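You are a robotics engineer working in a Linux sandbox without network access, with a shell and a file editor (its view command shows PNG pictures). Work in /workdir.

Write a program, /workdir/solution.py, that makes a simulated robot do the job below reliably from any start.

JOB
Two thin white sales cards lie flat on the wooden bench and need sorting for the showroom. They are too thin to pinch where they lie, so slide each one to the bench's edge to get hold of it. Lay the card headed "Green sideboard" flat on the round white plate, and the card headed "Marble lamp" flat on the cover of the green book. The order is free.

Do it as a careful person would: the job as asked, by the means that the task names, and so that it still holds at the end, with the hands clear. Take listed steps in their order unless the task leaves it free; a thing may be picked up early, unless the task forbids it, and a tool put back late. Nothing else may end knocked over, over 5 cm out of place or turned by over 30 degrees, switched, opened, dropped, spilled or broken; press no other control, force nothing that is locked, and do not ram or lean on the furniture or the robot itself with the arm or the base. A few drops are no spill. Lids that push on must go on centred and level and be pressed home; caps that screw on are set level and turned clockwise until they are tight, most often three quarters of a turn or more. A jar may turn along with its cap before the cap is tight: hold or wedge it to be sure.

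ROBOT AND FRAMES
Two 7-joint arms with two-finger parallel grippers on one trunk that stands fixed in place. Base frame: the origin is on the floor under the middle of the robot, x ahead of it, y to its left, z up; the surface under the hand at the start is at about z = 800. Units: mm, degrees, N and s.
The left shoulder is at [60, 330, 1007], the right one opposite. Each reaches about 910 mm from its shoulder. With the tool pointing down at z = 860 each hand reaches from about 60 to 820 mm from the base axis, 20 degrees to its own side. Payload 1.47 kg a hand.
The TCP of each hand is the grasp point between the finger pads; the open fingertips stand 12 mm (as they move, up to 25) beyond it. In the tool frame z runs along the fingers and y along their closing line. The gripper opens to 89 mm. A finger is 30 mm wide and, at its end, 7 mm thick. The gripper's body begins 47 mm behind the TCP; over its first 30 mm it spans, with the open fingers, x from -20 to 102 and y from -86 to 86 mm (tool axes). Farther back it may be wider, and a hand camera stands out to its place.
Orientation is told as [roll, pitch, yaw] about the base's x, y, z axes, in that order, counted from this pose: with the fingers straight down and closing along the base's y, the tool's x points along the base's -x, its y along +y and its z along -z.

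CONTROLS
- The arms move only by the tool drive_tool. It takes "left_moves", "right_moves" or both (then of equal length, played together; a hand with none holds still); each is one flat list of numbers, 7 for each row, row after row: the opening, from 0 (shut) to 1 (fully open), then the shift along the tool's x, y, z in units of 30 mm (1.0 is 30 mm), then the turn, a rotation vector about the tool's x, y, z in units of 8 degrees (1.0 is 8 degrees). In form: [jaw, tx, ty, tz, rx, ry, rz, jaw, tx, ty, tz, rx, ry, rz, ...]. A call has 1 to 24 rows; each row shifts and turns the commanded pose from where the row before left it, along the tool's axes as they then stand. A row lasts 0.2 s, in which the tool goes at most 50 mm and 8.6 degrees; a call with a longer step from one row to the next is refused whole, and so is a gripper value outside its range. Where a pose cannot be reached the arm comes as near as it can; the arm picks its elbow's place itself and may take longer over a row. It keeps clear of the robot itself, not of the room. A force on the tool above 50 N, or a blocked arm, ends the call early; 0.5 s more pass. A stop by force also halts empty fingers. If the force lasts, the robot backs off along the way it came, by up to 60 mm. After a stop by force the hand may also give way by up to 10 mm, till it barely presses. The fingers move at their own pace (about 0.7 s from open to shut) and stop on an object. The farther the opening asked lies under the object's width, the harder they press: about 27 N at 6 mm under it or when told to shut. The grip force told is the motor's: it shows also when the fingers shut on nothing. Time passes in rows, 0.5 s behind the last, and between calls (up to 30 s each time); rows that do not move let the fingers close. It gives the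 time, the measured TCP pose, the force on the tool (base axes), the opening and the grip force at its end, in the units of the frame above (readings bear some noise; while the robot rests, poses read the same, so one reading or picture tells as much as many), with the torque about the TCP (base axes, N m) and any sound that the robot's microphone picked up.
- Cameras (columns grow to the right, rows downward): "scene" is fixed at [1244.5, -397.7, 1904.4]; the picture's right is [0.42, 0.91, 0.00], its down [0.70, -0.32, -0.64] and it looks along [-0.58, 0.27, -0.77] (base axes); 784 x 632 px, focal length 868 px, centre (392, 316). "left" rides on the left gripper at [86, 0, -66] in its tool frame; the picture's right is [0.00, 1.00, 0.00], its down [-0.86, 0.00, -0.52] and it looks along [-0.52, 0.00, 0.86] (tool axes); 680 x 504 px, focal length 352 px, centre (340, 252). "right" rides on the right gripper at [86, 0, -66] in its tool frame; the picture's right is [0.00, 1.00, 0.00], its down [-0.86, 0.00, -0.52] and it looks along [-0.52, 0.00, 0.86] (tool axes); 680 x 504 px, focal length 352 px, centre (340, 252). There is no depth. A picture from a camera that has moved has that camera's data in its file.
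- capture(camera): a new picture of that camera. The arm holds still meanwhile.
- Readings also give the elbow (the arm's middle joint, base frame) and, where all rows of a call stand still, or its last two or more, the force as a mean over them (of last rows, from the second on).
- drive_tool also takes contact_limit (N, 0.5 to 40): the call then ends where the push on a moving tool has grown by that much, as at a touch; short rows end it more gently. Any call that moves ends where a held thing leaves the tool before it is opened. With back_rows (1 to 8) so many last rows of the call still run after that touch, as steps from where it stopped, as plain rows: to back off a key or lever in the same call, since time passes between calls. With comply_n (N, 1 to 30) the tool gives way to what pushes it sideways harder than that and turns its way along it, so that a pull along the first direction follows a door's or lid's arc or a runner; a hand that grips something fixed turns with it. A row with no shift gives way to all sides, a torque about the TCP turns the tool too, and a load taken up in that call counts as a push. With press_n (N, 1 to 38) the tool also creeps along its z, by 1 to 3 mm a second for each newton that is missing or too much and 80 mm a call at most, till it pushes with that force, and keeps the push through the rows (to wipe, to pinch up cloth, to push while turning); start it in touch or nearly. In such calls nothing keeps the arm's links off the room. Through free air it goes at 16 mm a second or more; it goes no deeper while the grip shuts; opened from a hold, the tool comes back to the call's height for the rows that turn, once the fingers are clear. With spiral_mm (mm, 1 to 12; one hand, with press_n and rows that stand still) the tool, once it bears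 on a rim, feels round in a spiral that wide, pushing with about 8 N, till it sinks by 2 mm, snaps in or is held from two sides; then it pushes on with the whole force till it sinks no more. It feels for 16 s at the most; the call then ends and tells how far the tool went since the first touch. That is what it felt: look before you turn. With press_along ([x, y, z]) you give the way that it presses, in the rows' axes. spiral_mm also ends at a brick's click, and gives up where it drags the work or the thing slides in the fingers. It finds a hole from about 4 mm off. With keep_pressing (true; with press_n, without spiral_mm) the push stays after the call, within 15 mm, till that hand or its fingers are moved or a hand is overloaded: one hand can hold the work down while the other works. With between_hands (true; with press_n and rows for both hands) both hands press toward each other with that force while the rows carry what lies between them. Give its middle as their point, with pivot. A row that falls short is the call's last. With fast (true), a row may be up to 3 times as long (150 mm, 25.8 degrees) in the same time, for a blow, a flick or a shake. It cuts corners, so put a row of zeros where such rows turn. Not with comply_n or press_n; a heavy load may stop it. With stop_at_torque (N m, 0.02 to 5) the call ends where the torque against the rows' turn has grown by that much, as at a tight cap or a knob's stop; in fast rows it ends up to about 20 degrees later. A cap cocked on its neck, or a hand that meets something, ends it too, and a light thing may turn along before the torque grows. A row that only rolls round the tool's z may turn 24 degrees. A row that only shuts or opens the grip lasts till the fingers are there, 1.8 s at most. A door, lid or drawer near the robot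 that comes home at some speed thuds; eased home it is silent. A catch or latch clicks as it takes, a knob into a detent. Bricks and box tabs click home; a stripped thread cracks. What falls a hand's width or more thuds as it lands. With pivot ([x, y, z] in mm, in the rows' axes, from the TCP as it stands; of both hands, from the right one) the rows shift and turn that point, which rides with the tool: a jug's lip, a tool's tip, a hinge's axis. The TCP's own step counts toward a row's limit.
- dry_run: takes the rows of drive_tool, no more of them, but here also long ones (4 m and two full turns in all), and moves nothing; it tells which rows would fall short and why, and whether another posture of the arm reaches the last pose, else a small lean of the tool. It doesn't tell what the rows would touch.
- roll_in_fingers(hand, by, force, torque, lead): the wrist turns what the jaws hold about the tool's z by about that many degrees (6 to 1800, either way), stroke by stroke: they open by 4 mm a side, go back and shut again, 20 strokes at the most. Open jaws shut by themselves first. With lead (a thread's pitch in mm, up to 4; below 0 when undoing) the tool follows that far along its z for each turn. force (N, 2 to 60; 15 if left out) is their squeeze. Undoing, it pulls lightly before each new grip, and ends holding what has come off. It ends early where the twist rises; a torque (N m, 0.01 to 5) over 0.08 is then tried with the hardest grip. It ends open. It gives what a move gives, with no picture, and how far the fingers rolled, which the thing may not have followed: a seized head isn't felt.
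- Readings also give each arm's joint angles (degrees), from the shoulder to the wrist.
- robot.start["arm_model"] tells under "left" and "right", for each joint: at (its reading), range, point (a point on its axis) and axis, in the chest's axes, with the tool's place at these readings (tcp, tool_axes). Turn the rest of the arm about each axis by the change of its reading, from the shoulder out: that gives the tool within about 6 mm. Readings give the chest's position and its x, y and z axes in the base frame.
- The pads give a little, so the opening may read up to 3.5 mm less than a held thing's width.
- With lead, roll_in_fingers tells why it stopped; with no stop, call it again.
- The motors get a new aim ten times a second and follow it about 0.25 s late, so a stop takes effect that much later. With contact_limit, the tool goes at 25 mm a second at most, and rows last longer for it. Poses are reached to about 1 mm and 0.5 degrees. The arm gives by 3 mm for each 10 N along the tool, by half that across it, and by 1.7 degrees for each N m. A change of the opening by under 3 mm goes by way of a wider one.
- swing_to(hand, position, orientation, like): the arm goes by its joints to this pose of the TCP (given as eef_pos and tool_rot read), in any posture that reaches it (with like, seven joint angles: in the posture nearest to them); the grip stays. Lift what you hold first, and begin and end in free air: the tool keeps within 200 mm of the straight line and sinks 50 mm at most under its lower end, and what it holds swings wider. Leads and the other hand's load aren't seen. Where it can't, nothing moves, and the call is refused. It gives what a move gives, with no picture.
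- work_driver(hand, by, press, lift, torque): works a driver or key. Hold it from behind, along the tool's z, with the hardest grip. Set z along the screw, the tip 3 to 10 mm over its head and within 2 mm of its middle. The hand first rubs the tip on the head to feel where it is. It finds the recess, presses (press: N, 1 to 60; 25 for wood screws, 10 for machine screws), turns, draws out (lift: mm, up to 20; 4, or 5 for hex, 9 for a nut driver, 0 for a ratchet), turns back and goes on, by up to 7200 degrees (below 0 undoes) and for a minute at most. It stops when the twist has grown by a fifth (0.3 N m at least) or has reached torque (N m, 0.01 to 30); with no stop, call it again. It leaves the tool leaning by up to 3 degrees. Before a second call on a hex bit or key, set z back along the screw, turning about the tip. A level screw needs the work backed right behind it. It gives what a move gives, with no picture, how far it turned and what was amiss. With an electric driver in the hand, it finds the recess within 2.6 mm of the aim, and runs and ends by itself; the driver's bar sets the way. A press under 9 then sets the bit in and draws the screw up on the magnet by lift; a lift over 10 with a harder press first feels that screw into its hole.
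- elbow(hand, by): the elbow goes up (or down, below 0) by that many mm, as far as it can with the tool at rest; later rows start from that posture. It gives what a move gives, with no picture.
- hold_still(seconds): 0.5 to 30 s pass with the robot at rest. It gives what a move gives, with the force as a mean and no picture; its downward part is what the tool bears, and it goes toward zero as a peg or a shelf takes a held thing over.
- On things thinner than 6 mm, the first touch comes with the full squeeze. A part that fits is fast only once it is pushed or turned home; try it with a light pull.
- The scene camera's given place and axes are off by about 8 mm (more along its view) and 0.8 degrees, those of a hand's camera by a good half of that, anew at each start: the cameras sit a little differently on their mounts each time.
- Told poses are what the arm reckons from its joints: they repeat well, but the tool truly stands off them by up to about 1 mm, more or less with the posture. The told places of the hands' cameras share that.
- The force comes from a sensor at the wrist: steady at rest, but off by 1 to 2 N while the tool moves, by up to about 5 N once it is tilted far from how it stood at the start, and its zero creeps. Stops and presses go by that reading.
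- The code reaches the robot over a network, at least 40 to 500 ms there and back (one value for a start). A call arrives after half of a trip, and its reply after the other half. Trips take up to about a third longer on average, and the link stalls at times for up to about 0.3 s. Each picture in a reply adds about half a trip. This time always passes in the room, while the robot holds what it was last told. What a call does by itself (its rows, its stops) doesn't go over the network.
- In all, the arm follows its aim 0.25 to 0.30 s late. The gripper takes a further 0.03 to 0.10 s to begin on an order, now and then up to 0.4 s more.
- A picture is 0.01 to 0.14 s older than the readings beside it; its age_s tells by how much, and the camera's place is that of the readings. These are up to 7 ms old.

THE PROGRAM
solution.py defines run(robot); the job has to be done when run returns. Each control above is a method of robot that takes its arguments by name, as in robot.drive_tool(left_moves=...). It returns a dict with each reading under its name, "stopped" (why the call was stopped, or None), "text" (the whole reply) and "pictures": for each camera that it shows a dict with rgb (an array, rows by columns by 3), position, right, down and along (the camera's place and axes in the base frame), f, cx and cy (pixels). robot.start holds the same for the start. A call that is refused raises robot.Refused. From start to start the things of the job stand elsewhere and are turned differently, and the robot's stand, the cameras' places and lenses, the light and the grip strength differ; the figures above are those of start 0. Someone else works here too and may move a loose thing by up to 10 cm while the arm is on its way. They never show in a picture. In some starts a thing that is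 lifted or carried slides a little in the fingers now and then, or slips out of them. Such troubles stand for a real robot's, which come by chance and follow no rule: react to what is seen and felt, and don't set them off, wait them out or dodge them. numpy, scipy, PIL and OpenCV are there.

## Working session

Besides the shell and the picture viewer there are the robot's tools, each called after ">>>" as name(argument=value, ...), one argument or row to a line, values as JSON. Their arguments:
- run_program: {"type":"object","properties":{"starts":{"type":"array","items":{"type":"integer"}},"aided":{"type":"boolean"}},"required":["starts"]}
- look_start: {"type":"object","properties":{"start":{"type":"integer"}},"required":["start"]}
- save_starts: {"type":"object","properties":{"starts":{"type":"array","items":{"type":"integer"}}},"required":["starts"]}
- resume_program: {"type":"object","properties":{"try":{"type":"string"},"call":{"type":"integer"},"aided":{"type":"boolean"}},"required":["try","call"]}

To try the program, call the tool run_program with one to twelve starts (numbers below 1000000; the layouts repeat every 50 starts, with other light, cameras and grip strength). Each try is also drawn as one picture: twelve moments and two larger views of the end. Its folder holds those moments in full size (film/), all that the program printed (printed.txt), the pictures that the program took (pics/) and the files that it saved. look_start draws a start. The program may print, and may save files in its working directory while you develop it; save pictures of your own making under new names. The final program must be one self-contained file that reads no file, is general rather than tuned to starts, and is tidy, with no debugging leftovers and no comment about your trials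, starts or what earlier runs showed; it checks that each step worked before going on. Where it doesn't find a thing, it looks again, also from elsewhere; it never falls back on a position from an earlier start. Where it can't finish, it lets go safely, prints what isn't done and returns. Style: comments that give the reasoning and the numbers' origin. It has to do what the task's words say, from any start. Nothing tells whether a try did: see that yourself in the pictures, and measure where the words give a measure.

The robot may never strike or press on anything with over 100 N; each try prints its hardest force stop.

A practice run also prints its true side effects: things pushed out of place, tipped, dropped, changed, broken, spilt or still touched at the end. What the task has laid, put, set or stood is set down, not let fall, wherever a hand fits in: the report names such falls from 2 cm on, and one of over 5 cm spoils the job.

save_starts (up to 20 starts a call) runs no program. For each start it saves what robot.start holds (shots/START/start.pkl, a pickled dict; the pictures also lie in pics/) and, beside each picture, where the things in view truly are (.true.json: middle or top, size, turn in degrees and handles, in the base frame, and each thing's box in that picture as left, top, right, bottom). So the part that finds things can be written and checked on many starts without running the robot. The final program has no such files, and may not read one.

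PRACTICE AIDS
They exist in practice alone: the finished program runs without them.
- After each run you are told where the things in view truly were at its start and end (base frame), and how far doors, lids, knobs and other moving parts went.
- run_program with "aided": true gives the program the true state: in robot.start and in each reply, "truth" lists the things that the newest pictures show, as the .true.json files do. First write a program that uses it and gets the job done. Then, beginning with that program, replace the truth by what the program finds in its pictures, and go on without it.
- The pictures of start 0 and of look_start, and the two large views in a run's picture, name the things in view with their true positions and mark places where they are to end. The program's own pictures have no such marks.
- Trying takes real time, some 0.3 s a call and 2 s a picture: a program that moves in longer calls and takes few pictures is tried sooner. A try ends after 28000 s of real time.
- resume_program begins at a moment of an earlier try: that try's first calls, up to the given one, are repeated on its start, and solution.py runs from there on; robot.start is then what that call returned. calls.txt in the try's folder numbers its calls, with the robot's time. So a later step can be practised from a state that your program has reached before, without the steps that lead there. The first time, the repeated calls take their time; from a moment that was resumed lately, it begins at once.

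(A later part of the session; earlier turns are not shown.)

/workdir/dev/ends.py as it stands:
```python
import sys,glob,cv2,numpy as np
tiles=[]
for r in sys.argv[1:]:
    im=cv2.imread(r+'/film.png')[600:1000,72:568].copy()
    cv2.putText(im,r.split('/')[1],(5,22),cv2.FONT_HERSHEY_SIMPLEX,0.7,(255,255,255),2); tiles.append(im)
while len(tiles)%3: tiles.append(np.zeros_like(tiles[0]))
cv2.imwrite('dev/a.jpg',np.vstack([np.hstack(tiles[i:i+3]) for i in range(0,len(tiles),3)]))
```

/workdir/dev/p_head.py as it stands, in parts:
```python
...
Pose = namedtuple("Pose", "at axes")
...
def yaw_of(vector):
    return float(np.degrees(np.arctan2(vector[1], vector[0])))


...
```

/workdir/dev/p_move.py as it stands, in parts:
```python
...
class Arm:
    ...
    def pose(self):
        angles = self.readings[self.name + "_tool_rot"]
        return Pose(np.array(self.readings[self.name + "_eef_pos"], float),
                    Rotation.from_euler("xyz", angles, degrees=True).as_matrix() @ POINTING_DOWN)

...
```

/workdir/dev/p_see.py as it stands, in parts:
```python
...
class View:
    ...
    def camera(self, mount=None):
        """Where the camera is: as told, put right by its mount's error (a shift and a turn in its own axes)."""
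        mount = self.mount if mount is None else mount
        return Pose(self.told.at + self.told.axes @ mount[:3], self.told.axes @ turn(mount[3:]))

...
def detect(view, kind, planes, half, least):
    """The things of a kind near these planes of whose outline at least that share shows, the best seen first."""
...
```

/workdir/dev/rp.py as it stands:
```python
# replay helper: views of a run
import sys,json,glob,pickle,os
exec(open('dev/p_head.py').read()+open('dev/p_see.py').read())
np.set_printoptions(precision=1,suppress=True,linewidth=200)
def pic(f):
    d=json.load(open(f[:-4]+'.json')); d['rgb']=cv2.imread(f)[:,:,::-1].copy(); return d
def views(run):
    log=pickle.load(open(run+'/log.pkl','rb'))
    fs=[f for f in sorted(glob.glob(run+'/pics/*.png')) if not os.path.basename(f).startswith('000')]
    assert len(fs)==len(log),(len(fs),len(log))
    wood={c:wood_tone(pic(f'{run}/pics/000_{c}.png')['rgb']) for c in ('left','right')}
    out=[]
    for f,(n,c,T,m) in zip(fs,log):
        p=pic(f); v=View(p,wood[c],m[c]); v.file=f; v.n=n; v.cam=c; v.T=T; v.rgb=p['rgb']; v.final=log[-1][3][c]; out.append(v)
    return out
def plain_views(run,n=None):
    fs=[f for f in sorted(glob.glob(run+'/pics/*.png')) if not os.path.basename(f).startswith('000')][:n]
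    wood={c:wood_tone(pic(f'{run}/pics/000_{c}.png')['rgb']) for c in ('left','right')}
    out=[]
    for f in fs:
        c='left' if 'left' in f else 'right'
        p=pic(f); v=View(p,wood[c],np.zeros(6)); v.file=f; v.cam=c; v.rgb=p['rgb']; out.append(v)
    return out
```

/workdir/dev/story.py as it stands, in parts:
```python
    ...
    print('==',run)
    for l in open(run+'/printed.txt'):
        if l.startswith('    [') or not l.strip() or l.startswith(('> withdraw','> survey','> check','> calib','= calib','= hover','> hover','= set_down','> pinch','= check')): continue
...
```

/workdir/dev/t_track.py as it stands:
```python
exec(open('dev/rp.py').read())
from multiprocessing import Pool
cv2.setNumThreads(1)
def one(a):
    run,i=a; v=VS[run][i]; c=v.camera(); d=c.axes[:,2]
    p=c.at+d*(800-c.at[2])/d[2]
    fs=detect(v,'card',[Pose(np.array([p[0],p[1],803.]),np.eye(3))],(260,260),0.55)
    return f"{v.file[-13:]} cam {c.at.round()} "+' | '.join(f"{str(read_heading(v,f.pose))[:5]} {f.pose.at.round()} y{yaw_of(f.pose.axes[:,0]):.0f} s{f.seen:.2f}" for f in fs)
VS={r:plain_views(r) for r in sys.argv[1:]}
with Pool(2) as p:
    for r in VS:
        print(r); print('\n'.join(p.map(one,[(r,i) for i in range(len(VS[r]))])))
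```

```bash
cd /workdir && cat > dev/t_book.py <<'E'
exec(open('dev/rp.py').read())
run=sys.argv[1]; at=np.array([float(sys.argv[2]),float(sys.argv[3]),828.])
for v in plain_views(run):
    fs=detect(v,'book',[Pose(at,np.eye(3))],(200,200),0.4)
    if fs: print(v.file[-13:],v.camera().at.round(),fs[0].pose.at.round(1),round(yaw_of(fs[0].pose.axes[:,0]),1),round(fs[0].seen,2))
E
python3 dev/t_book.py runs/063_start3037 620 -166
python3 - <<'E'
import cv2,numpy as np
r='runs/063_start3037/pics/'
ims=[cv2.imread(r+n) for n in ('186_right.png','220_left.png','227_left.png','239_right.png')]
cv2.imwrite('dev/a.jpg',np.vstack([np.hstack(ims[:2]),np.hstack(ims[2:])]))
E
```

```text
024_right.png [ 618. -131. 1141.] [ 618.7 -167.7  825.9] 55.3 1.0
062_right.png [ 577. -167. 1123.] [ 618.7 -167.9  825.6] 55.4 1.0
111_right.png [ 535.   25. 1262.] [ 621.1 -168.1  820.5] 55.8 0.74
132_right.png [ 576. -165. 1122.] [ 619.  -168.2  825.4] 55.4 1.0
186_right.png [ 577. -165. 1121.] [ 619.  -167.8  825.5] 55.4 1.0
/227_left.png [ 559.  -74. 1260.] [ 622.9 -163.7  825.6] 57.6 0.87
239_right.png [ 548. -148. 1122.] [ 622.6 -169.4  825.2] 56.8 1.0
```

View /workdir/dev/a.jpg

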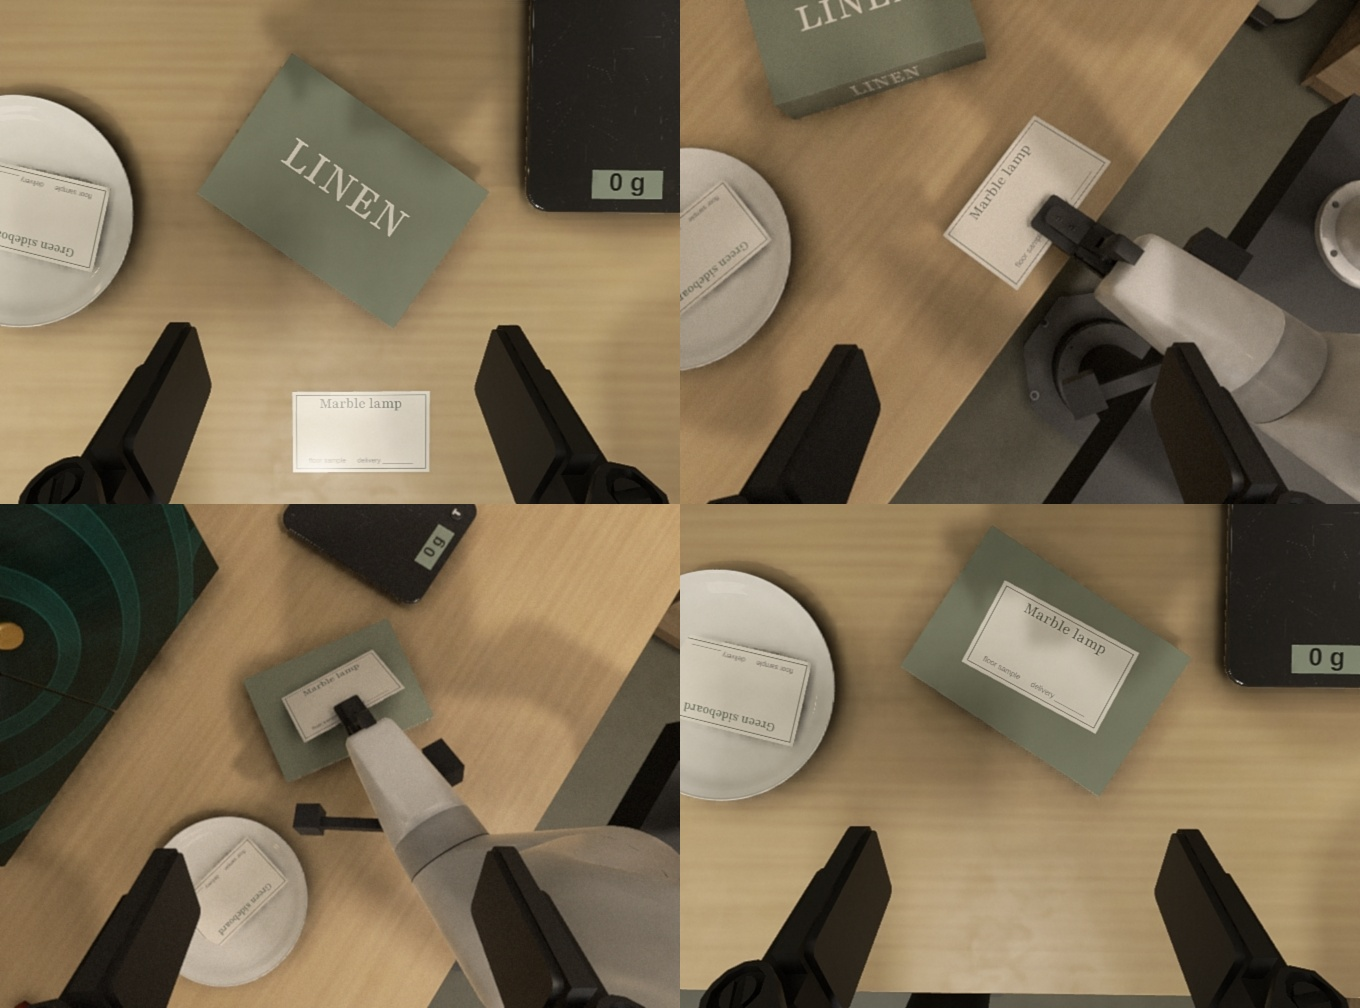

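>>> run_program(
  starts=[3042,3043,71528,204816,333339,480052,590102,612769,745531,808808,901246,987654],
  aided=false,
)

```text
start 3042: the program ran to its end; ended at 277 s after 161 calls; force stops 0; side effects: none; picture: runs/064_start3042/film.png
truly, at the start (base frame, mm): sideboard sales card middle [382.0, 69.0, 800.0], turned -150.0 degrees; side plate middle [613.0, 238.0, 810.0], turned 150.0 degrees; lamp sales card middle [397.0, -268.0, 800.0], turned 103.0 degrees; dark linen book middle [658.0, -146.0, 814.0], turned 89.0 degrees; left cabinet door middle [856.0, 64.0, 1000.0], turned to 0.0 degrees (shut 0.0, open 100.0); kitchen scale tare button middle [629.0, -515.0, 819.0], slid to -0.0 (shut 0.0, open 2.0)
truly, at the end (base frame, mm): sideboard sales card middle [611.0, 238.0, 811.0], turned -125.0 degrees; side plate middle [613.0, 238.0, 810.0], turned 150.0 degrees; lamp sales card middle [658.0, -145.0, 828.0], turned 83.0 degrees; dark linen book middle [658.0, -146.0, 814.0], turned 89.0 degrees; kitchen scale tare button middle [629.0, -515.0, 819.0], slid to -0.0 (shut 0.0, open 2.0)
truly, parts that move: left cabinet door turns from 0 (shut) to 100 (open) degrees: 0 at the start, 0 to 0 on the way, 0 at the end; kitchen scale tare button slides from 0 (shut) to 2 (open) mm: -0 at the start, -0 to -0 on the way, -0 at the end; ink pad lid turns from 0 (shut) to 175 (open) degrees: -0 at the start, -0 to -0 on the way, -0 at the end; right cabinet door turns from 0 (shut) to 100 (open) degrees: 0 at the start, 0 to 0 on the way, 0 at the end
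"Green sideboard" lies on the plate.
"Marble lamp" lies on the book.

start 3043: the program ran to its end; ended at 303 s after 173 calls; force stops 0; side effects: none; picture: runs/064_start3043/film.png
truly, at the start (base frame, mm): sideboard sales card middle [459.0, 249.0, 800.0], turned -70.0 degrees; side plate middle [689.0, 160.0, 810.0], turned -165.0 degrees; lamp sales card middle [455.0, -225.0, 800.0], turned -81.0 degrees; dark linen book middle [730.0, -152.0, 814.0], turned -161.0 degrees; kitchen scale tare button middle [629.0, -465.0, 819.0], slid to -0.0 (shut 0.0, open 2.0); right cabinet door middle [856.0, -115.0, 1000.0], turned to 0.0 degrees (shut 0.0, open 100.0); kitchen scale middle [715.0, -410.0, 809.0], turned -90.0 degrees
truly, at the end (base frame, mm): sideboard sales card middle [688.0, 164.0, 809.0], turned -54.0 degrees; side plate middle [689.0, 160.0, 810.0], turned -165.0 degrees; lamp sales card middle [731.0, -153.0, 828.0], turned -127.0 degrees; dark linen book middle [730.0, -152.0, 814.0], turned -161.0 degrees; kitchen scale tare button middle [629.0, -465.0, 819.0], slid to -0.0 (shut 0.0, open 2.0)
truly, parts that move: kitchen scale tare button slides from 0 (shut) to 2 (open) mm: -0 at the start, -0 to -0 on the way, -0 at the end; right cabinet door turns from 0 (shut) to 100 (open) degrees: 0 at the start, 0 to 0 on the way, 0 at the end; left cabinet door turns from 0 (shut) to 100 (open) degrees: 0 at the start, 0 to 0 on the way, 0 at the end; ink pad lid turns from 0 (shut) to 175 (open) degrees: -0 at the start, -0 to -0 on the way, -0 at the end
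"Green sideboard" lies on the plate.
"Marble lamp" lies on the book.

start 71528: the program ran to its end; ended at 347 s after 184 calls; force stops 0; side effects: none; picture: runs/064_start71528/film.png
truly, at the start (base frame, mm): sideboard sales card middle [469.0, 262.0, 800.0], turned -100.0 degrees; side plate middle [794.0, 144.0, 810.0], turned -151.0 degrees; lamp sales card middle [519.0, -119.0, 800.0], turned 142.0 degrees; dark linen book middle [736.0, -121.0, 814.0], turned 164.0 degrees
truly, at the end (base frame, mm): sideboard sales card middle [793.0, 143.0, 809.0], turned -78.0 degrees; side plate middle [794.0, 144.0, 810.0], turned -151.0 degrees; lamp sales card middle [733.0, -121.0, 828.0], turned 138.0 degrees; dark linen book middle [736.0, -121.0, 814.0], turned 165.0 degrees; kitchen scale tare button middle [679.0, -465.0, 819.0], slid to -0.0 (shut 0.0, open 2.0)
truly, parts that move: kitchen scale tare button slides from 0 (shut) to 2 (open) mm: -0 at the start, -0 to -0 on the way, -0 at the end; left cabinet door turns from 0 (shut) to 100 (open) degrees: 0 at the start, 0 to 0 on the way, 0 at the end; ink pad lid turns from 0 (shut) to 175 (open) degrees: -0 at the start, -0 to -0 on the way, -0 at the end; right cabinet door turns from 0 (shut) to 100 (open) degrees: 0 at the start, 0 to 0 on the way, 0 at the end
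"Green sideboard" lies on the plate.
"Marble lamp" lies on the book.

start 204816: the program ran to its end; ended at 479 s after 244 calls; force stops 0; side effects: none; picture: runs/064_start204816/film.png
truly, at the start (base frame, mm): sideboard sales card middle [397.0, 174.0, 800.0], turned 122.0 degrees; side plate middle [716.0, 196.0, 810.0], turned 113.0 degrees; lamp sales card middle [355.0, -160.0, 800.0], turned 87.0 degrees; dark linen book middle [571.0, -76.0, 814.0], turned 165.0 degrees; right cabinet door middle [856.0, -115.0, 1000.0], turned to 0.0 degrees (shut 0.0, open 100.0); kitchen scale tare button middle [629.0, -465.0, 819.0], slid to -0.0 (shut 0.0, open 2.0); kitchen scale middle [715.0, -410.0, 809.0], turned -90.0 degrees
truly, at the end (base frame, mm): sideboard sales card middle [714.0, 193.0, 809.0], turned 155.0 degrees; side plate middle [716.0, 196.0, 810.0], turned 113.0 degrees; lamp sales card middle [571.0, -78.0, 828.0], turned 76.0 degrees; dark linen book middle [571.0, -76.0, 814.0], turned 165.0 degrees; kitchen scale tare button middle [629.0, -465.0, 819.0], slid to -0.0 (shut 0.0, open 2.0)
truly, parts that move: right cabinet door turns from 0 (shut) to 100 (open) degrees: 0 at the start, 0 to 0 on the way, 0 at the end; kitchen scale tare button slides from 0 (shut) to 2 (open) mm: -0 at the start, -0 to -0 on the way, -0 at the end; left cabinet door turns from 0 (shut) to 100 (open) degrees: 0 at the start, 0 to 0 on the way, 0 at the end; ink pad lid turns from 0 (shut) to 175 (open) degrees: -0 at the start, -0 to -0 on the way, -0 at the end
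Looking again: "Marble lamp" is not under the fingertips
Looking again: the card slipped out of the fingers
"Green sideboard" lies on the plate.
"Marble lamp" lies on the book.

start 333339: the program ran to its end; ended at 299 s after 184 calls; force stops 0; side effects: none; picture: runs/064_start333339/film.png
truly, at the start (base frame, mm): sideboard sales card middle [417.0, 38.0, 800.0], turned 81.0 degrees; side plate middle [808.0, 148.0, 810.0], turned 87.0 degrees; lamp sales card middle [442.0, -248.0, 800.0], turned 95.0 degrees; dark linen book middle [702.0, -138.0, 814.0], turned 39.0 degrees
truly, at the end (base frame, mm): sideboard sales card middle [806.0, 147.0, 809.0], turned 102.0 degrees; side plate middle [808.0, 148.0, 810.0], turned 87.0 degrees; lamp sales card middle [702.0, -138.0, 828.0], turned 48.0 degrees; dark linen book middle [702.0, -138.0, 814.0], turned 38.0 degrees
truly, parts that move: ink pad lid turns from 0 (shut) to 175 (open) degrees: -0 at the start, -0 to -0 on the way, -0 at the end; left cabinet door turns from 0 (shut) to 100 (open) degrees: 0 at the start, 0 to 0 on the way, 0 at the end; right cabinet door turns from 0 (shut) to 100 (open) degrees: 0 at the start, 0 to 0 on the way, 0 at the end
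Looking again: "Green sideboard" is not under the fingertips
"Green sideboard" lies on the plate.
"Marble lamp" lies on the book.

start 480052: the program ran to its end; ended at 399 s after 233 calls; force stops 0; side effects: none; picture: runs/064_start480052/film.png
truly, at the start (base frame, mm): sideboard sales card middle [347.0, 320.0, 800.0], turned 57.0 degrees; side plate middle [611.0, 421.0, 810.0], turned 112.0 degrees; lamp sales card middle [420.0, -110.0, 800.0], turned -115.0 degrees; dark linen book middle [630.0, -34.0, 814.0], turned 175.0 degrees; right cabinet door middle [806.0, -65.0, 1000.0], turned to 0.0 degrees (shut 0.0, open 100.0); left cabinet door middle [806.0, 165.0, 1000.0], turned to 0.0 degrees (shut 0.0, open 100.0); kitchen scale middle [665.0, -360.0, 809.0], turned -90.0 degrees
truly, at the end (base frame, mm): sideboard sales card middle [616.0, 417.0, 810.0], turned 106.0 degrees; side plate middle [611.0, 421.0, 810.0], turned 112.0 degrees; lamp sales card middle [630.0, -34.0, 828.0], turned -152.0 degrees; dark linen book middle [630.0, -34.0, 814.0], turned 175.0 degrees; kitchen scale tare button middle [579.0, -415.0, 819.0], slid to -0.0 (shut 0.0, open 2.0); glass candle holder middle [610.0, -540.0, 865.0], turned -90.0 degrees; kitchen scale middle [665.0, -360.0, 809.0], turned -90.0 degrees
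truly, parts that move: right cabinet door turns from 0 (shut) to 100 (open) degrees: 0 at the start, 0 to 0 on the way, 0 at the end; left cabinet door turns from 0 (shut) to 100 (open) degrees: 0 at the start, 0 to 0 on the way, 0 at the end; kitchen scale tare button slides from 0 (shut) to 2 (open) mm: -0 at the start, -0 to -0 on the way, -0 at the end; ink pad lid turns from 0 (shut) to 175 (open) degrees: -0 at the start, -0 to -0 on the way, -0 at the end
Looking again: "Green sideboard" is not under the fingertips
"Green sideboard" lies on the plate.
"Marble lamp" lies on the book.

start 590102: the program ran to its end; ended at 304 s after 176 calls; force stops 0; side effects: none; picture: runs/064_start590102/film.png
truly, at the start (base frame, mm): sideboard sales card middle [347.0, 320.0, 800.0], turned 57.0 degrees; side plate middle [611.0, 421.0, 810.0], turned 112.0 degrees; lamp sales card middle [420.0, -110.0, 800.0], turned -115.0 degrees; dark linen book middle [630.0, -34.0, 814.0], turned 175.0 degrees; right cabinet door middle [806.0, -65.0, 1000.0], turned to 0.0 degrees (shut 0.0, open 100.0)
truly, at the end (base frame, mm): sideboard sales card middle [615.0, 417.0, 810.0], turned 106.0 degrees; side plate middle [611.0, 421.0, 810.0], turned 112.0 degrees; lamp sales card middle [626.0, -37.0, 828.0], turned -154.0 degrees; dark linen book middle [630.0, -34.0, 814.0], turned 175.0 degrees; kitchen scale tare button middle [579.0, -415.0, 819.0], slid to -0.0 (shut 0.0, open 2.0); glass candle holder middle [610.0, -540.0, 865.0], turned -90.0 degrees; kitchen scale middle [665.0, -360.0, 809.0], turned -90.0 degrees
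truly, parts that move: right cabinet door turns from 0 (shut) to 100 (open) degrees: 0 at the start, 0 to 0 on the way, 0 at the end; kitchen scale tare button slides from 0 (shut) to 2 (open) mm: -0 at the start, -0 to -0 on the way, -0 at the end; left cabinet door turns from 0 (shut) to 100 (open) degrees: 0 at the start, 0 to 0 on the way, 0 at the end; ink pad lid turns from 0 (shut) to 175 (open) degrees: -0 at the start, -0 to -0 on the way, -0 at the end
"Green sideboard" lies on the plate.
"Marble lamp" lies on the book.

start 612769: the program ran to its end; ended at 470 s after 240 calls; force stops 0; side effects: none; picture: runs/064_start612769/film.png
truly, at the start (base frame, mm): sideboard sales card middle [518.0, 350.0, 800.0], turned -21.0 degrees; side plate middle [712.0, 200.0, 810.0], turned -90.0 degrees; lamp sales card middle [428.0, 140.0, 800.0], turned 161.0 degrees; dark linen book middle [636.0, -80.0, 814.0], turned -98.0 degrees; right cabinet door middle [806.0, -65.0, 1000.0], turned to 0.0 degrees (shut 0.0, open 100.0); left cabinet door middle [806.0, 165.0, 1000.0], turned to 0.0 degrees (shut 0.0, open 100.0); rubber stamp middle [740.0, 605.0, 839.0], turned -90.0 degrees; kitchen scale middle [665.0, -360.0, 809.0], turned -90.0 degrees
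truly, at the end (base frame, mm): sideboard sales card middle [711.0, 199.0, 809.0], turned 1.0 degrees; side plate middle [712.0, 200.0, 810.0], turned -90.0 degrees; lamp sales card middle [638.0, -80.0, 828.0], turned 168.0 degrees; dark linen book middle [636.0, -80.0, 814.0], turned -98.0 degrees; kitchen scale tare button middle [579.0, -415.0, 819.0], slid to -0.0 (shut 0.0, open 2.0); glass candle holder middle [610.0, -540.0, 865.0], turned -90.0 degrees; kitchen scale middle [665.0, -360.0, 809.0], turned -90.0 degrees
truly, parts that move: right cabinet door turns from 0 (shut) to 100 (open) degrees: 0 at the start, 0 to 0 on the way, 0 at the end; left cabinet door turns from 0 (shut) to 100 (open) degrees: 0 at the start, 0 to 0 on the way, 0 at the end; kitchen scale tare button slides from 0 (shut) to 2 (open) mm: -0 at the start, -0 to -0 on the way, -0 at the end; ink pad lid turns from 0 (shut) to 175 (open) degrees: -0 at the start, -0 to -0 on the way, -0 at the end
"Green sideboard" lies on the plate.
"Marble lamp" lies on the book.

start 745531: the program ran to its end; ended at 377 s after 198 calls; force stops 0; side effects: none; picture: runs/064_start745531/film.png
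truly, at the start (base frame, mm): sideboard sales card middle [481.0, 373.0, 800.0], turned -88.0 degrees; side plate middle [709.0, 172.0, 810.0], turned -169.0 degrees; lamp sales card middle [522.0, 152.0, 800.0], turned 106.0 degrees; dark linen book middle [624.0, -110.0, 814.0], turned 112.0 degrees
truly, at the end (base frame, mm): sideboard sales card middle [710.0, 174.0, 811.0], turned -68.0 degrees; side plate middle [709.0, 172.0, 810.0], turned -169.0 degrees; lamp sales card middle [625.0, -107.0, 828.0], turned 101.0 degrees; dark linen book middle [624.0, -110.0, 814.0], turned 112.0 degrees; kitchen scale tare button middle [629.0, -415.0, 819.0], slid to -0.0 (shut 0.0, open 2.0); glass candle holder middle [660.0, -540.0, 865.0], turned -90.0 degrees
truly, parts that move: kitchen scale tare button slides from 0 (shut) to 2 (open) mm: -0 at the start, -0 to -0 on the way, -0 at the end; left cabinet door turns from 0 (shut) to 100 (open) degrees: 0 at the start, 0 to 0 on the way, 0 at the end; right cabinet door turns from 0 (shut) to 100 (open) degrees: 0 at the start, 0 to 0 on the way, 0 at the end; ink pad lid turns from 0 (shut) to 175 (open) degrees: -0 at the start, -0 to -0 on the way, -0 at the end
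"Green sideboard" lies on the plate.
"Marble lamp" lies on the book.

start 808808: the program ran to its end; ended at 337 s after 191 calls; force stops 0; side effects: none; picture: runs/064_start808808/film.png
truly, at the start (base frame, mm): sideboard sales card middle [335.0, 0.0, 800.0], turned -21.0 degrees; side plate middle [668.0, 194.0, 810.0], turned -49.0 degrees; lamp sales card middle [426.0, -216.0, 800.0], turned -167.0 degrees; dark linen book middle [626.0, -88.0, 814.0], turned -95.0 degrees; kitchen scale tare button middle [579.0, -415.0, 819.0], slid to -0.0 (shut 0.0, open 2.0); kitchen scale middle [665.0, -360.0, 809.0], turned -90.0 degrees; left cabinet door middle [806.0, 165.0, 1000.0], turned to 0.0 degrees (shut 0.0, open 100.0); right cabinet door middle [806.0, -65.0, 1000.0], turned to 0.0 degrees (shut 0.0, open 100.0); glass candle holder middle [610.0, -540.0, 865.0], turned -90.0 degrees; ink pad lid middle [748.0, 414.0, 814.0], turned to -0.0 degrees (shut 0.0, open 175.0); ink pad middle [749.0, 414.0, 806.0], turned -90.0 degrees
truly, at the end (base frame, mm): sideboard sales card middle [666.0, 191.0, 809.0], turned 5.0 degrees; side plate middle [668.0, 194.0, 810.0], turned -49.0 degrees; lamp sales card middle [629.0, -87.0, 828.0], turned 173.0 degrees; dark linen book middle [626.0, -88.0, 814.0], turned -95.0 degrees; kitchen scale tare button middle [579.0, -415.0, 819.0], slid to -0.0 (shut 0.0, open 2.0); glass candle holder middle [610.0, -540.0, 865.0], turned -90.0 degrees; kitchen scale middle [665.0, -360.0, 809.0], turned -90.0 degrees
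truly, parts that move: kitchen scale tare button slides from 0 (shut) to 2 (open) mm: -0 at the start, -0 to -0 on the way, -0 at the end; left cabinet door turns from 0 (shut) to 100 (open) degrees: 0 at the start, 0 to 0 on the way, 0 at the end; right cabinet door turns from 0 (shut) to 100 (open) degrees: 0 at the start, 0 to 0 on the way, 0 at the end; ink pad lid turns from 0 (shut) to 175 (open) degrees: -0 at the start, -0 to -0 on the way, -0 at the end
"Green sideboard" lies on the plate.
"Marble lamp" lies on the book.

start 901246: the program ran to its end; ended at 399 s after 205 calls; force stops 0; side effects: none; picture: runs/064_start901246/film.png
truly, at the start (base frame, mm): sideboard sales card middle [562.0, 374.0, 800.0], turned -18.0 degrees; side plate middle [815.0, 322.0, 810.0], turned -98.0 degrees; lamp sales card middle [529.0, -227.0, 800.0], turned 109.0 degrees; dark linen book middle [674.0, 17.0, 814.0], turned -64.0 degrees; left cabinet door middle [906.0, 164.0, 1000.0], turned to 0.0 degrees (shut 0.0, open 100.0); ink pad lid middle [848.0, 509.0, 814.0], turned to -0.0 degrees (shut 0.0, open 175.0); ink pad middle [849.0, 509.0, 806.0], turned -90.0 degrees; right cabinet door middle [906.0, -65.0, 1000.0], turned to 0.0 degrees (shut 0.0, open 100.0)
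truly, at the end (base frame, mm): sideboard sales card middle [813.0, 318.0, 809.0], turned 19.0 degrees; side plate middle [815.0, 322.0, 810.0], turned -98.0 degrees; lamp sales card middle [672.0, 19.0, 828.0], turned 105.0 degrees; dark linen book middle [674.0, 17.0, 814.0], turned -64.0 degrees; kitchen scale tare button middle [679.0, -415.0, 819.0], slid to -0.0 (shut 0.0, open 2.0)
truly, parts that move: left cabinet door turns from 0 (shut) to 100 (open) degrees: 0 at the start, 0 to 0 on the way, 0 at the end; ink pad lid turns from 0 (shut) to 175 (open) degrees: -0 at the start, -0 to -0 on the way, -0 at the end; right cabinet door turns from 0 (shut) to 100 (open) degrees: 0 at the start, 0 to 0 on the way, 0 at the end; kitchen scale tare button slides from 0 (shut) to 2 (open) mm: -0 at the start, -0 to -0 on the way, -0 at the end
Looking again: "Marble lamp" is not under the fingertips
"Green sideboard" lies on the plate.
"Marble lamp" lies on the book.

start 987654: the program ran to its end; ended at 332 s after 194 calls; force stops 0; side effects: none; picture: runs/064_start987654/film.png
truly, at the start (base frame, mm): sideboard sales card middle [368.0, 138.0, 800.0], turned 139.0 degrees; side plate middle [644.0, 169.0, 810.0], turned -126.0 degrees; lamp sales card middle [384.0, -127.0, 800.0], turned -101.0 degrees; dark linen book middle [583.0, -104.0, 814.0], turned -21.0 degrees; kitchen scale tare button middle [579.0, -465.0, 819.0], slid to -0.0 (shut 0.0, open 2.0); left cabinet door middle [806.0, 115.0, 1000.0], turned to 0.0 degrees (shut 0.0, open 100.0); kitchen scale middle [665.0, -410.0, 809.0], turned -90.0 degrees; right cabinet door middle [806.0, -115.0, 1000.0], turned to 0.0 degrees (shut 0.0, open 100.0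)
truly, at the end (base frame, mm): sideboard sales card middle [642.0, 168.0, 809.0], turned 166.0 degrees; side plate middle [644.0, 169.0, 810.0], turned -126.0 degrees; lamp sales card middle [584.0, -105.0, 828.0], turned -109.0 degrees; dark linen book middle [583.0, -104.0, 814.0], turned -21.0 degrees; kitchen scale tare button middle [579.0, -465.0, 819.0], slid to -0.0 (shut 0.0, open 2.0); glass candle holder middle [610.0, -590.0, 865.0], turned -90.0 degrees; kitchen scale middle [665.0, -410.0, 809.0], turned -90.0 degrees
truly, parts that move: kitchen scale tare button slides from 0 (shut) to 2 (open) mm: -0 at the start, -0 to -0 on the way, -0 at the end; left cabinet door turns from 0 (shut) to 100 (open) degrees: 0 at the start, 0 to 0 on the way, 0 at the end; right cabinet door turns from 0 (shut) to 100 (open) degrees: 0 at the start, 0 to 0 on the way, 0 at the end; ink pad lid turns from 0 (shut) to 175 (open) degrees: -0 at the start, -0 to -0 on the way, -0 at the end
Looking again: "Green sideboard" is not under the fingertips
"Green sideboard" lies on the plate.
"Marble lamp" lies on the book.
```

```bash
cd /workdir && python3 dev/ends.py runs/064_start* && echo "--- messages over all tries of this version" && for r in runs/06[0-4]_start*; do cmp -s $r/solution.py solution.py || echo "DIFFERENT $r"; grep -H "Looking again\|NOT DONE\|could not" $r/printed.txt; done | sed 's/runs\///; s/\/printed.txt//' ; ls -d runs/06[0-4]_start* | wc -l; echo "--- slip"; timeout 400 python3 dev/t_track.py runs/064_start204816 2>&1 | cut -c1-150 | grep -vE "^.?0[0-5][0-9]_"; md5sum solution.py
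```

```text
--- messages over all tries of this version
060_start1100:Looking again: the card slipped out of the fingers
060_start1128:Looking again: "Marble lamp" is not under the fingertips
061_start2002:Looking again: "Green sideboard" is not under the fingertips
061_start2027:Looking again: "Green sideboard" is not under the fingertips
061_start46:Looking again: "Marble lamp" is not under the fingertips
061_start48:Looking again: "Marble lamp" is not under the fingertips
062_start3006:Looking again: "Marble lamp" is not under the fingertips
062_start3012:Looking again: "Marble lamp" is not under the fingertips
062_start3020:Looking again: "Marble lamp" is not under the fingertips
063_start3021:Looking again: "Marble lamp" is not under the fingertips
063_start3025:Looking again: "Marble lamp" is no longer at the edge
063_start3026:Looking again: "Green sideboard" is not under the fingertips
063_start3029:Looking again: "Green sideboard" is not under the fingertips
063_start3030:Looking again: "Green sideboard" is not under the fingertips
063_start3034:Looking again: the card slipped out of the fingers
063_start3037:Looking again: "Marble lamp" is no longer at the edge
063_start3038:Looking again: "Green sideboard" is not under the fingertips
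063_start3041:Looking again: "Green sideboard" is not under the fingertips
064_start204816:Looking again: "Marble lamp" is not under the fingertips
064_start204816:Looking again: the card slipped out of the fingers
064_start333339:Looking again: "Green sideboard" is not under the fingertips
064_start480052:Looking again: "Green sideboard" is not under the fingertips
064_start901246:Looking again: "Marble lamp" is not under the fingertips
064_start987654:Looking again: "Green sideboard" is not under the fingertips
60
--- slip
runs/064_start204816
062_right.png cam [ 537.  -76. 1122.] Marbl [ 359. -158.  811.] y87 s0.91
/067_left.png cam [ 678.  193. 1122.] 
072_right.png cam [ 370. -107. 1082.] Marbl [ 359. -159.  814.] y87 s1.00
076_right.png cam [ 357. -159. 1022.] Marbl [ 359. -160.  813.] y87 s1.00
080_right.png cam [ 455. -159.  891.] 
086_right.png cam [ 318. -159. 1121.] Marbl [ 415. -235.  813.] y85 s1.00
/091_left.png cam [ 357.  175. 1121.] Green [401. 172. 816.] y121 s1.00
096_right.png cam [ 534.  -75. 1120.] None [ 418. -233.  812.] y85 s0.60
/101_left.png cam [ 675.  195. 1123.] 
/105_left.png cam [ 373.  105. 1082.] Green [403. 172. 814.] y121 s1.00
/108_left.png cam [ 397.  175. 1022.] Green [403. 172. 814.] y121 s1.00
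/112_left.png cam [496. 175. 891.] None [397. 182. 799.] y122 s0.56
/118_left.png cam [441. 115. 890.] 
/122_left.png cam [432. 104. 890.] None [347. 103. 809.] y121 s0.81
133_right.png cam [ 343.   40. 1133.] Green [337. 105. 815.] y121 s1.00
139_right.png cam [ 343.   40. 1133.] None [400. 107. 818.] y121 s0.60
/149_left.png cam [ 537.  166. 1121.] Green [486. 158. 816.] y132 s1.00
154_right.png cam [ 375. -235. 1122.] Marbl [ 416. -235.  813.] y85 s1.00
157_right.png cam [ 535.  -77. 1122.] Green [487. 158. 815.] y131 s0.95 | None [ 417. -233.  812.] y84 s0.58
/163_left.png cam [ 676.  196. 1122.] None [487. 159. 817.] y132 s0.77
/166_left.png cam [ 371.  104. 1081.] Green [486. 156. 813.] y131 s0.69
/169_left.png cam [ 482.  161. 1022.] Green [487. 158. 814.] y131 s1.00
/173_left.png cam [580. 162. 891.] None [490. 156. 799.] y132 s0.56
/179_left.png cam [508. 133. 891.] None [423. 127. 798.] y132 s0.58
/185_left.png cam [432. 106. 891.] None [351. 101. 802.] y131 s0.55
195_right.png cam [ 344.   41. 1133.] Green [343. 106. 814.] y131 s1.00
201_right.png cam [ 344.   41. 1133.] None [393. 135. 799.] y128 s0.58
207_right.png cam [ 652.  107. 1262.] None [723. 212. 836.] y155 s0.66
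/220_left.png cam [ 621.  174. 1121.] None [718. 193. 788.] y155 s0.72
224_right.png cam [ 377. -236. 1121.] Marbl [ 416. -236.  813.] y85 s1.00
227_right.png cam [ 533.  -76. 1123.] None [ 417. -233.  812.] y84 s0.58
230_right.png cam [ 370. -103. 1082.] Marbl [ 416. -234.  813.] y85 s1.00
234_right.png cam [ 415. -236. 1021.] Marbl [ 418. -237.  812.] y85 s1.00
237_right.png cam [ 515. -236.  891.] None [ 430. -228.  815.] y89 s0.56
243_right.png cam [ 474. -165.  891.] None [ 388. -163.  810.] y88 s0.61
247_right.png cam [ 432. -104.  891.] None [ 347. -103.  810.] y88 s0.65
/257_left.png cam [ 343.  -42. 1133.] Marbl [ 336. -111.  818.] y85 s1.00
/262_left.png cam [ 343.  -42. 1133.] None [ 397. -115.  801.] y85 s0.65
/269_left.png cam [ 508.   12. 1261.] None [590. -85. 786.] y74 s0.74 | Green [715. 189. 821.] y155 s0.72
281_right.png cam [ 492.  -68. 1122.] None [589. -72. 806.] y74 s0.64
/285_left.png cam [ 674.  195. 1123.] None [714. 190. 794.] y153 s0.63
ea56b8c72e4b03e4e315896b1c705543  solution.py
```

View /workdir/dev/a.jpg

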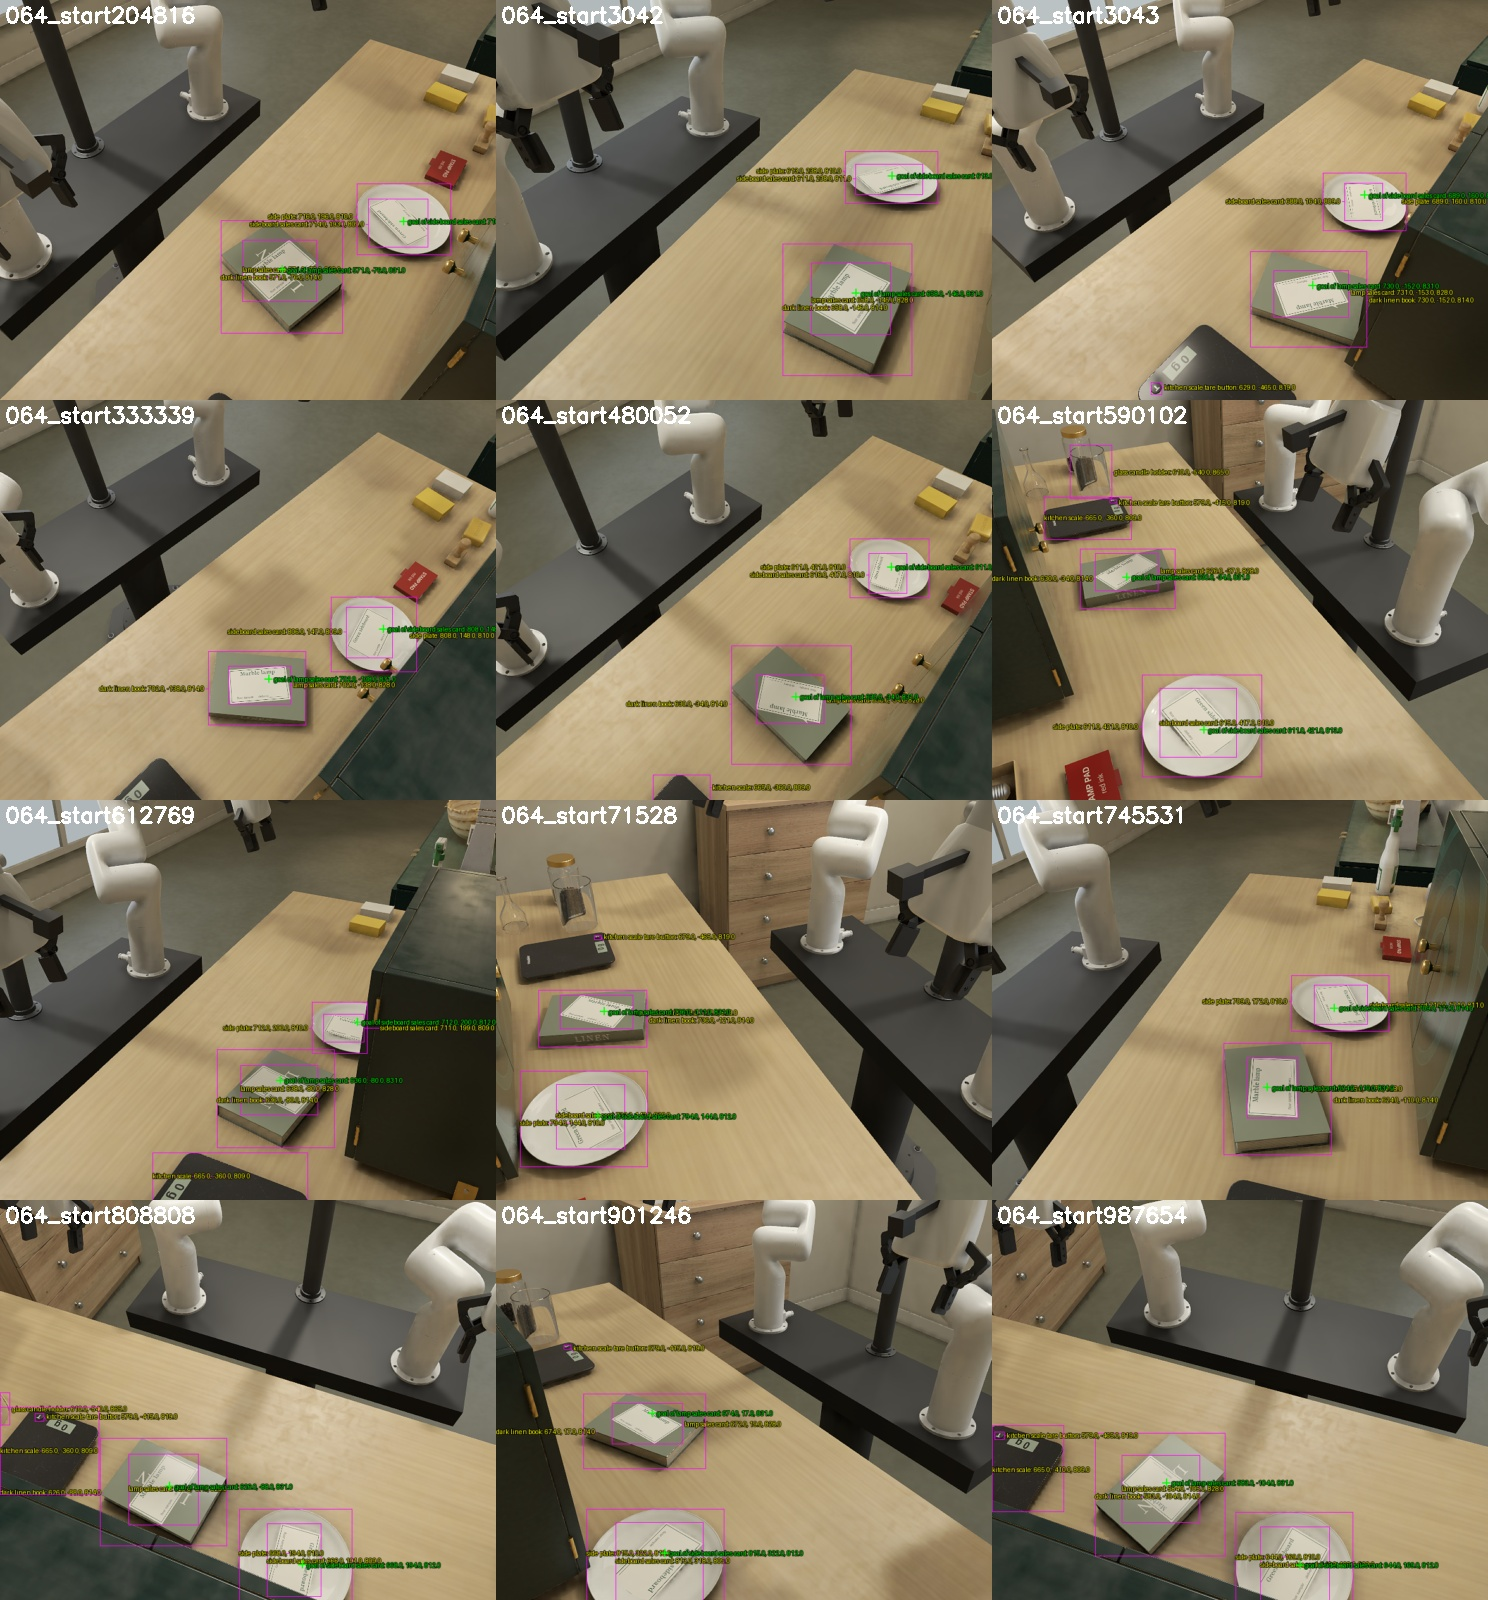

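```bash
cd /workdir && for r in runs/06[1-4]_start*; do n=${r##*_start}; c=$(ls -d runs/*_start$n | wc -l); [ $c -gt 1 ] && echo "repeat $n"; done; ls -d runs/06[1-4]_start* | wc -l; grep -nE "open\(|pickle|truth|import " solution.py; cmp solution.py dev/good_060.py && echo unchanged
```

```text
48
13:from collections import namedtuple
14:from itertools import cycle
16:import cv2
17:import numpy as np
18:from scipy.optimize import least_squares
19:from scipy.spatial.transform import Rotation
unchanged
```

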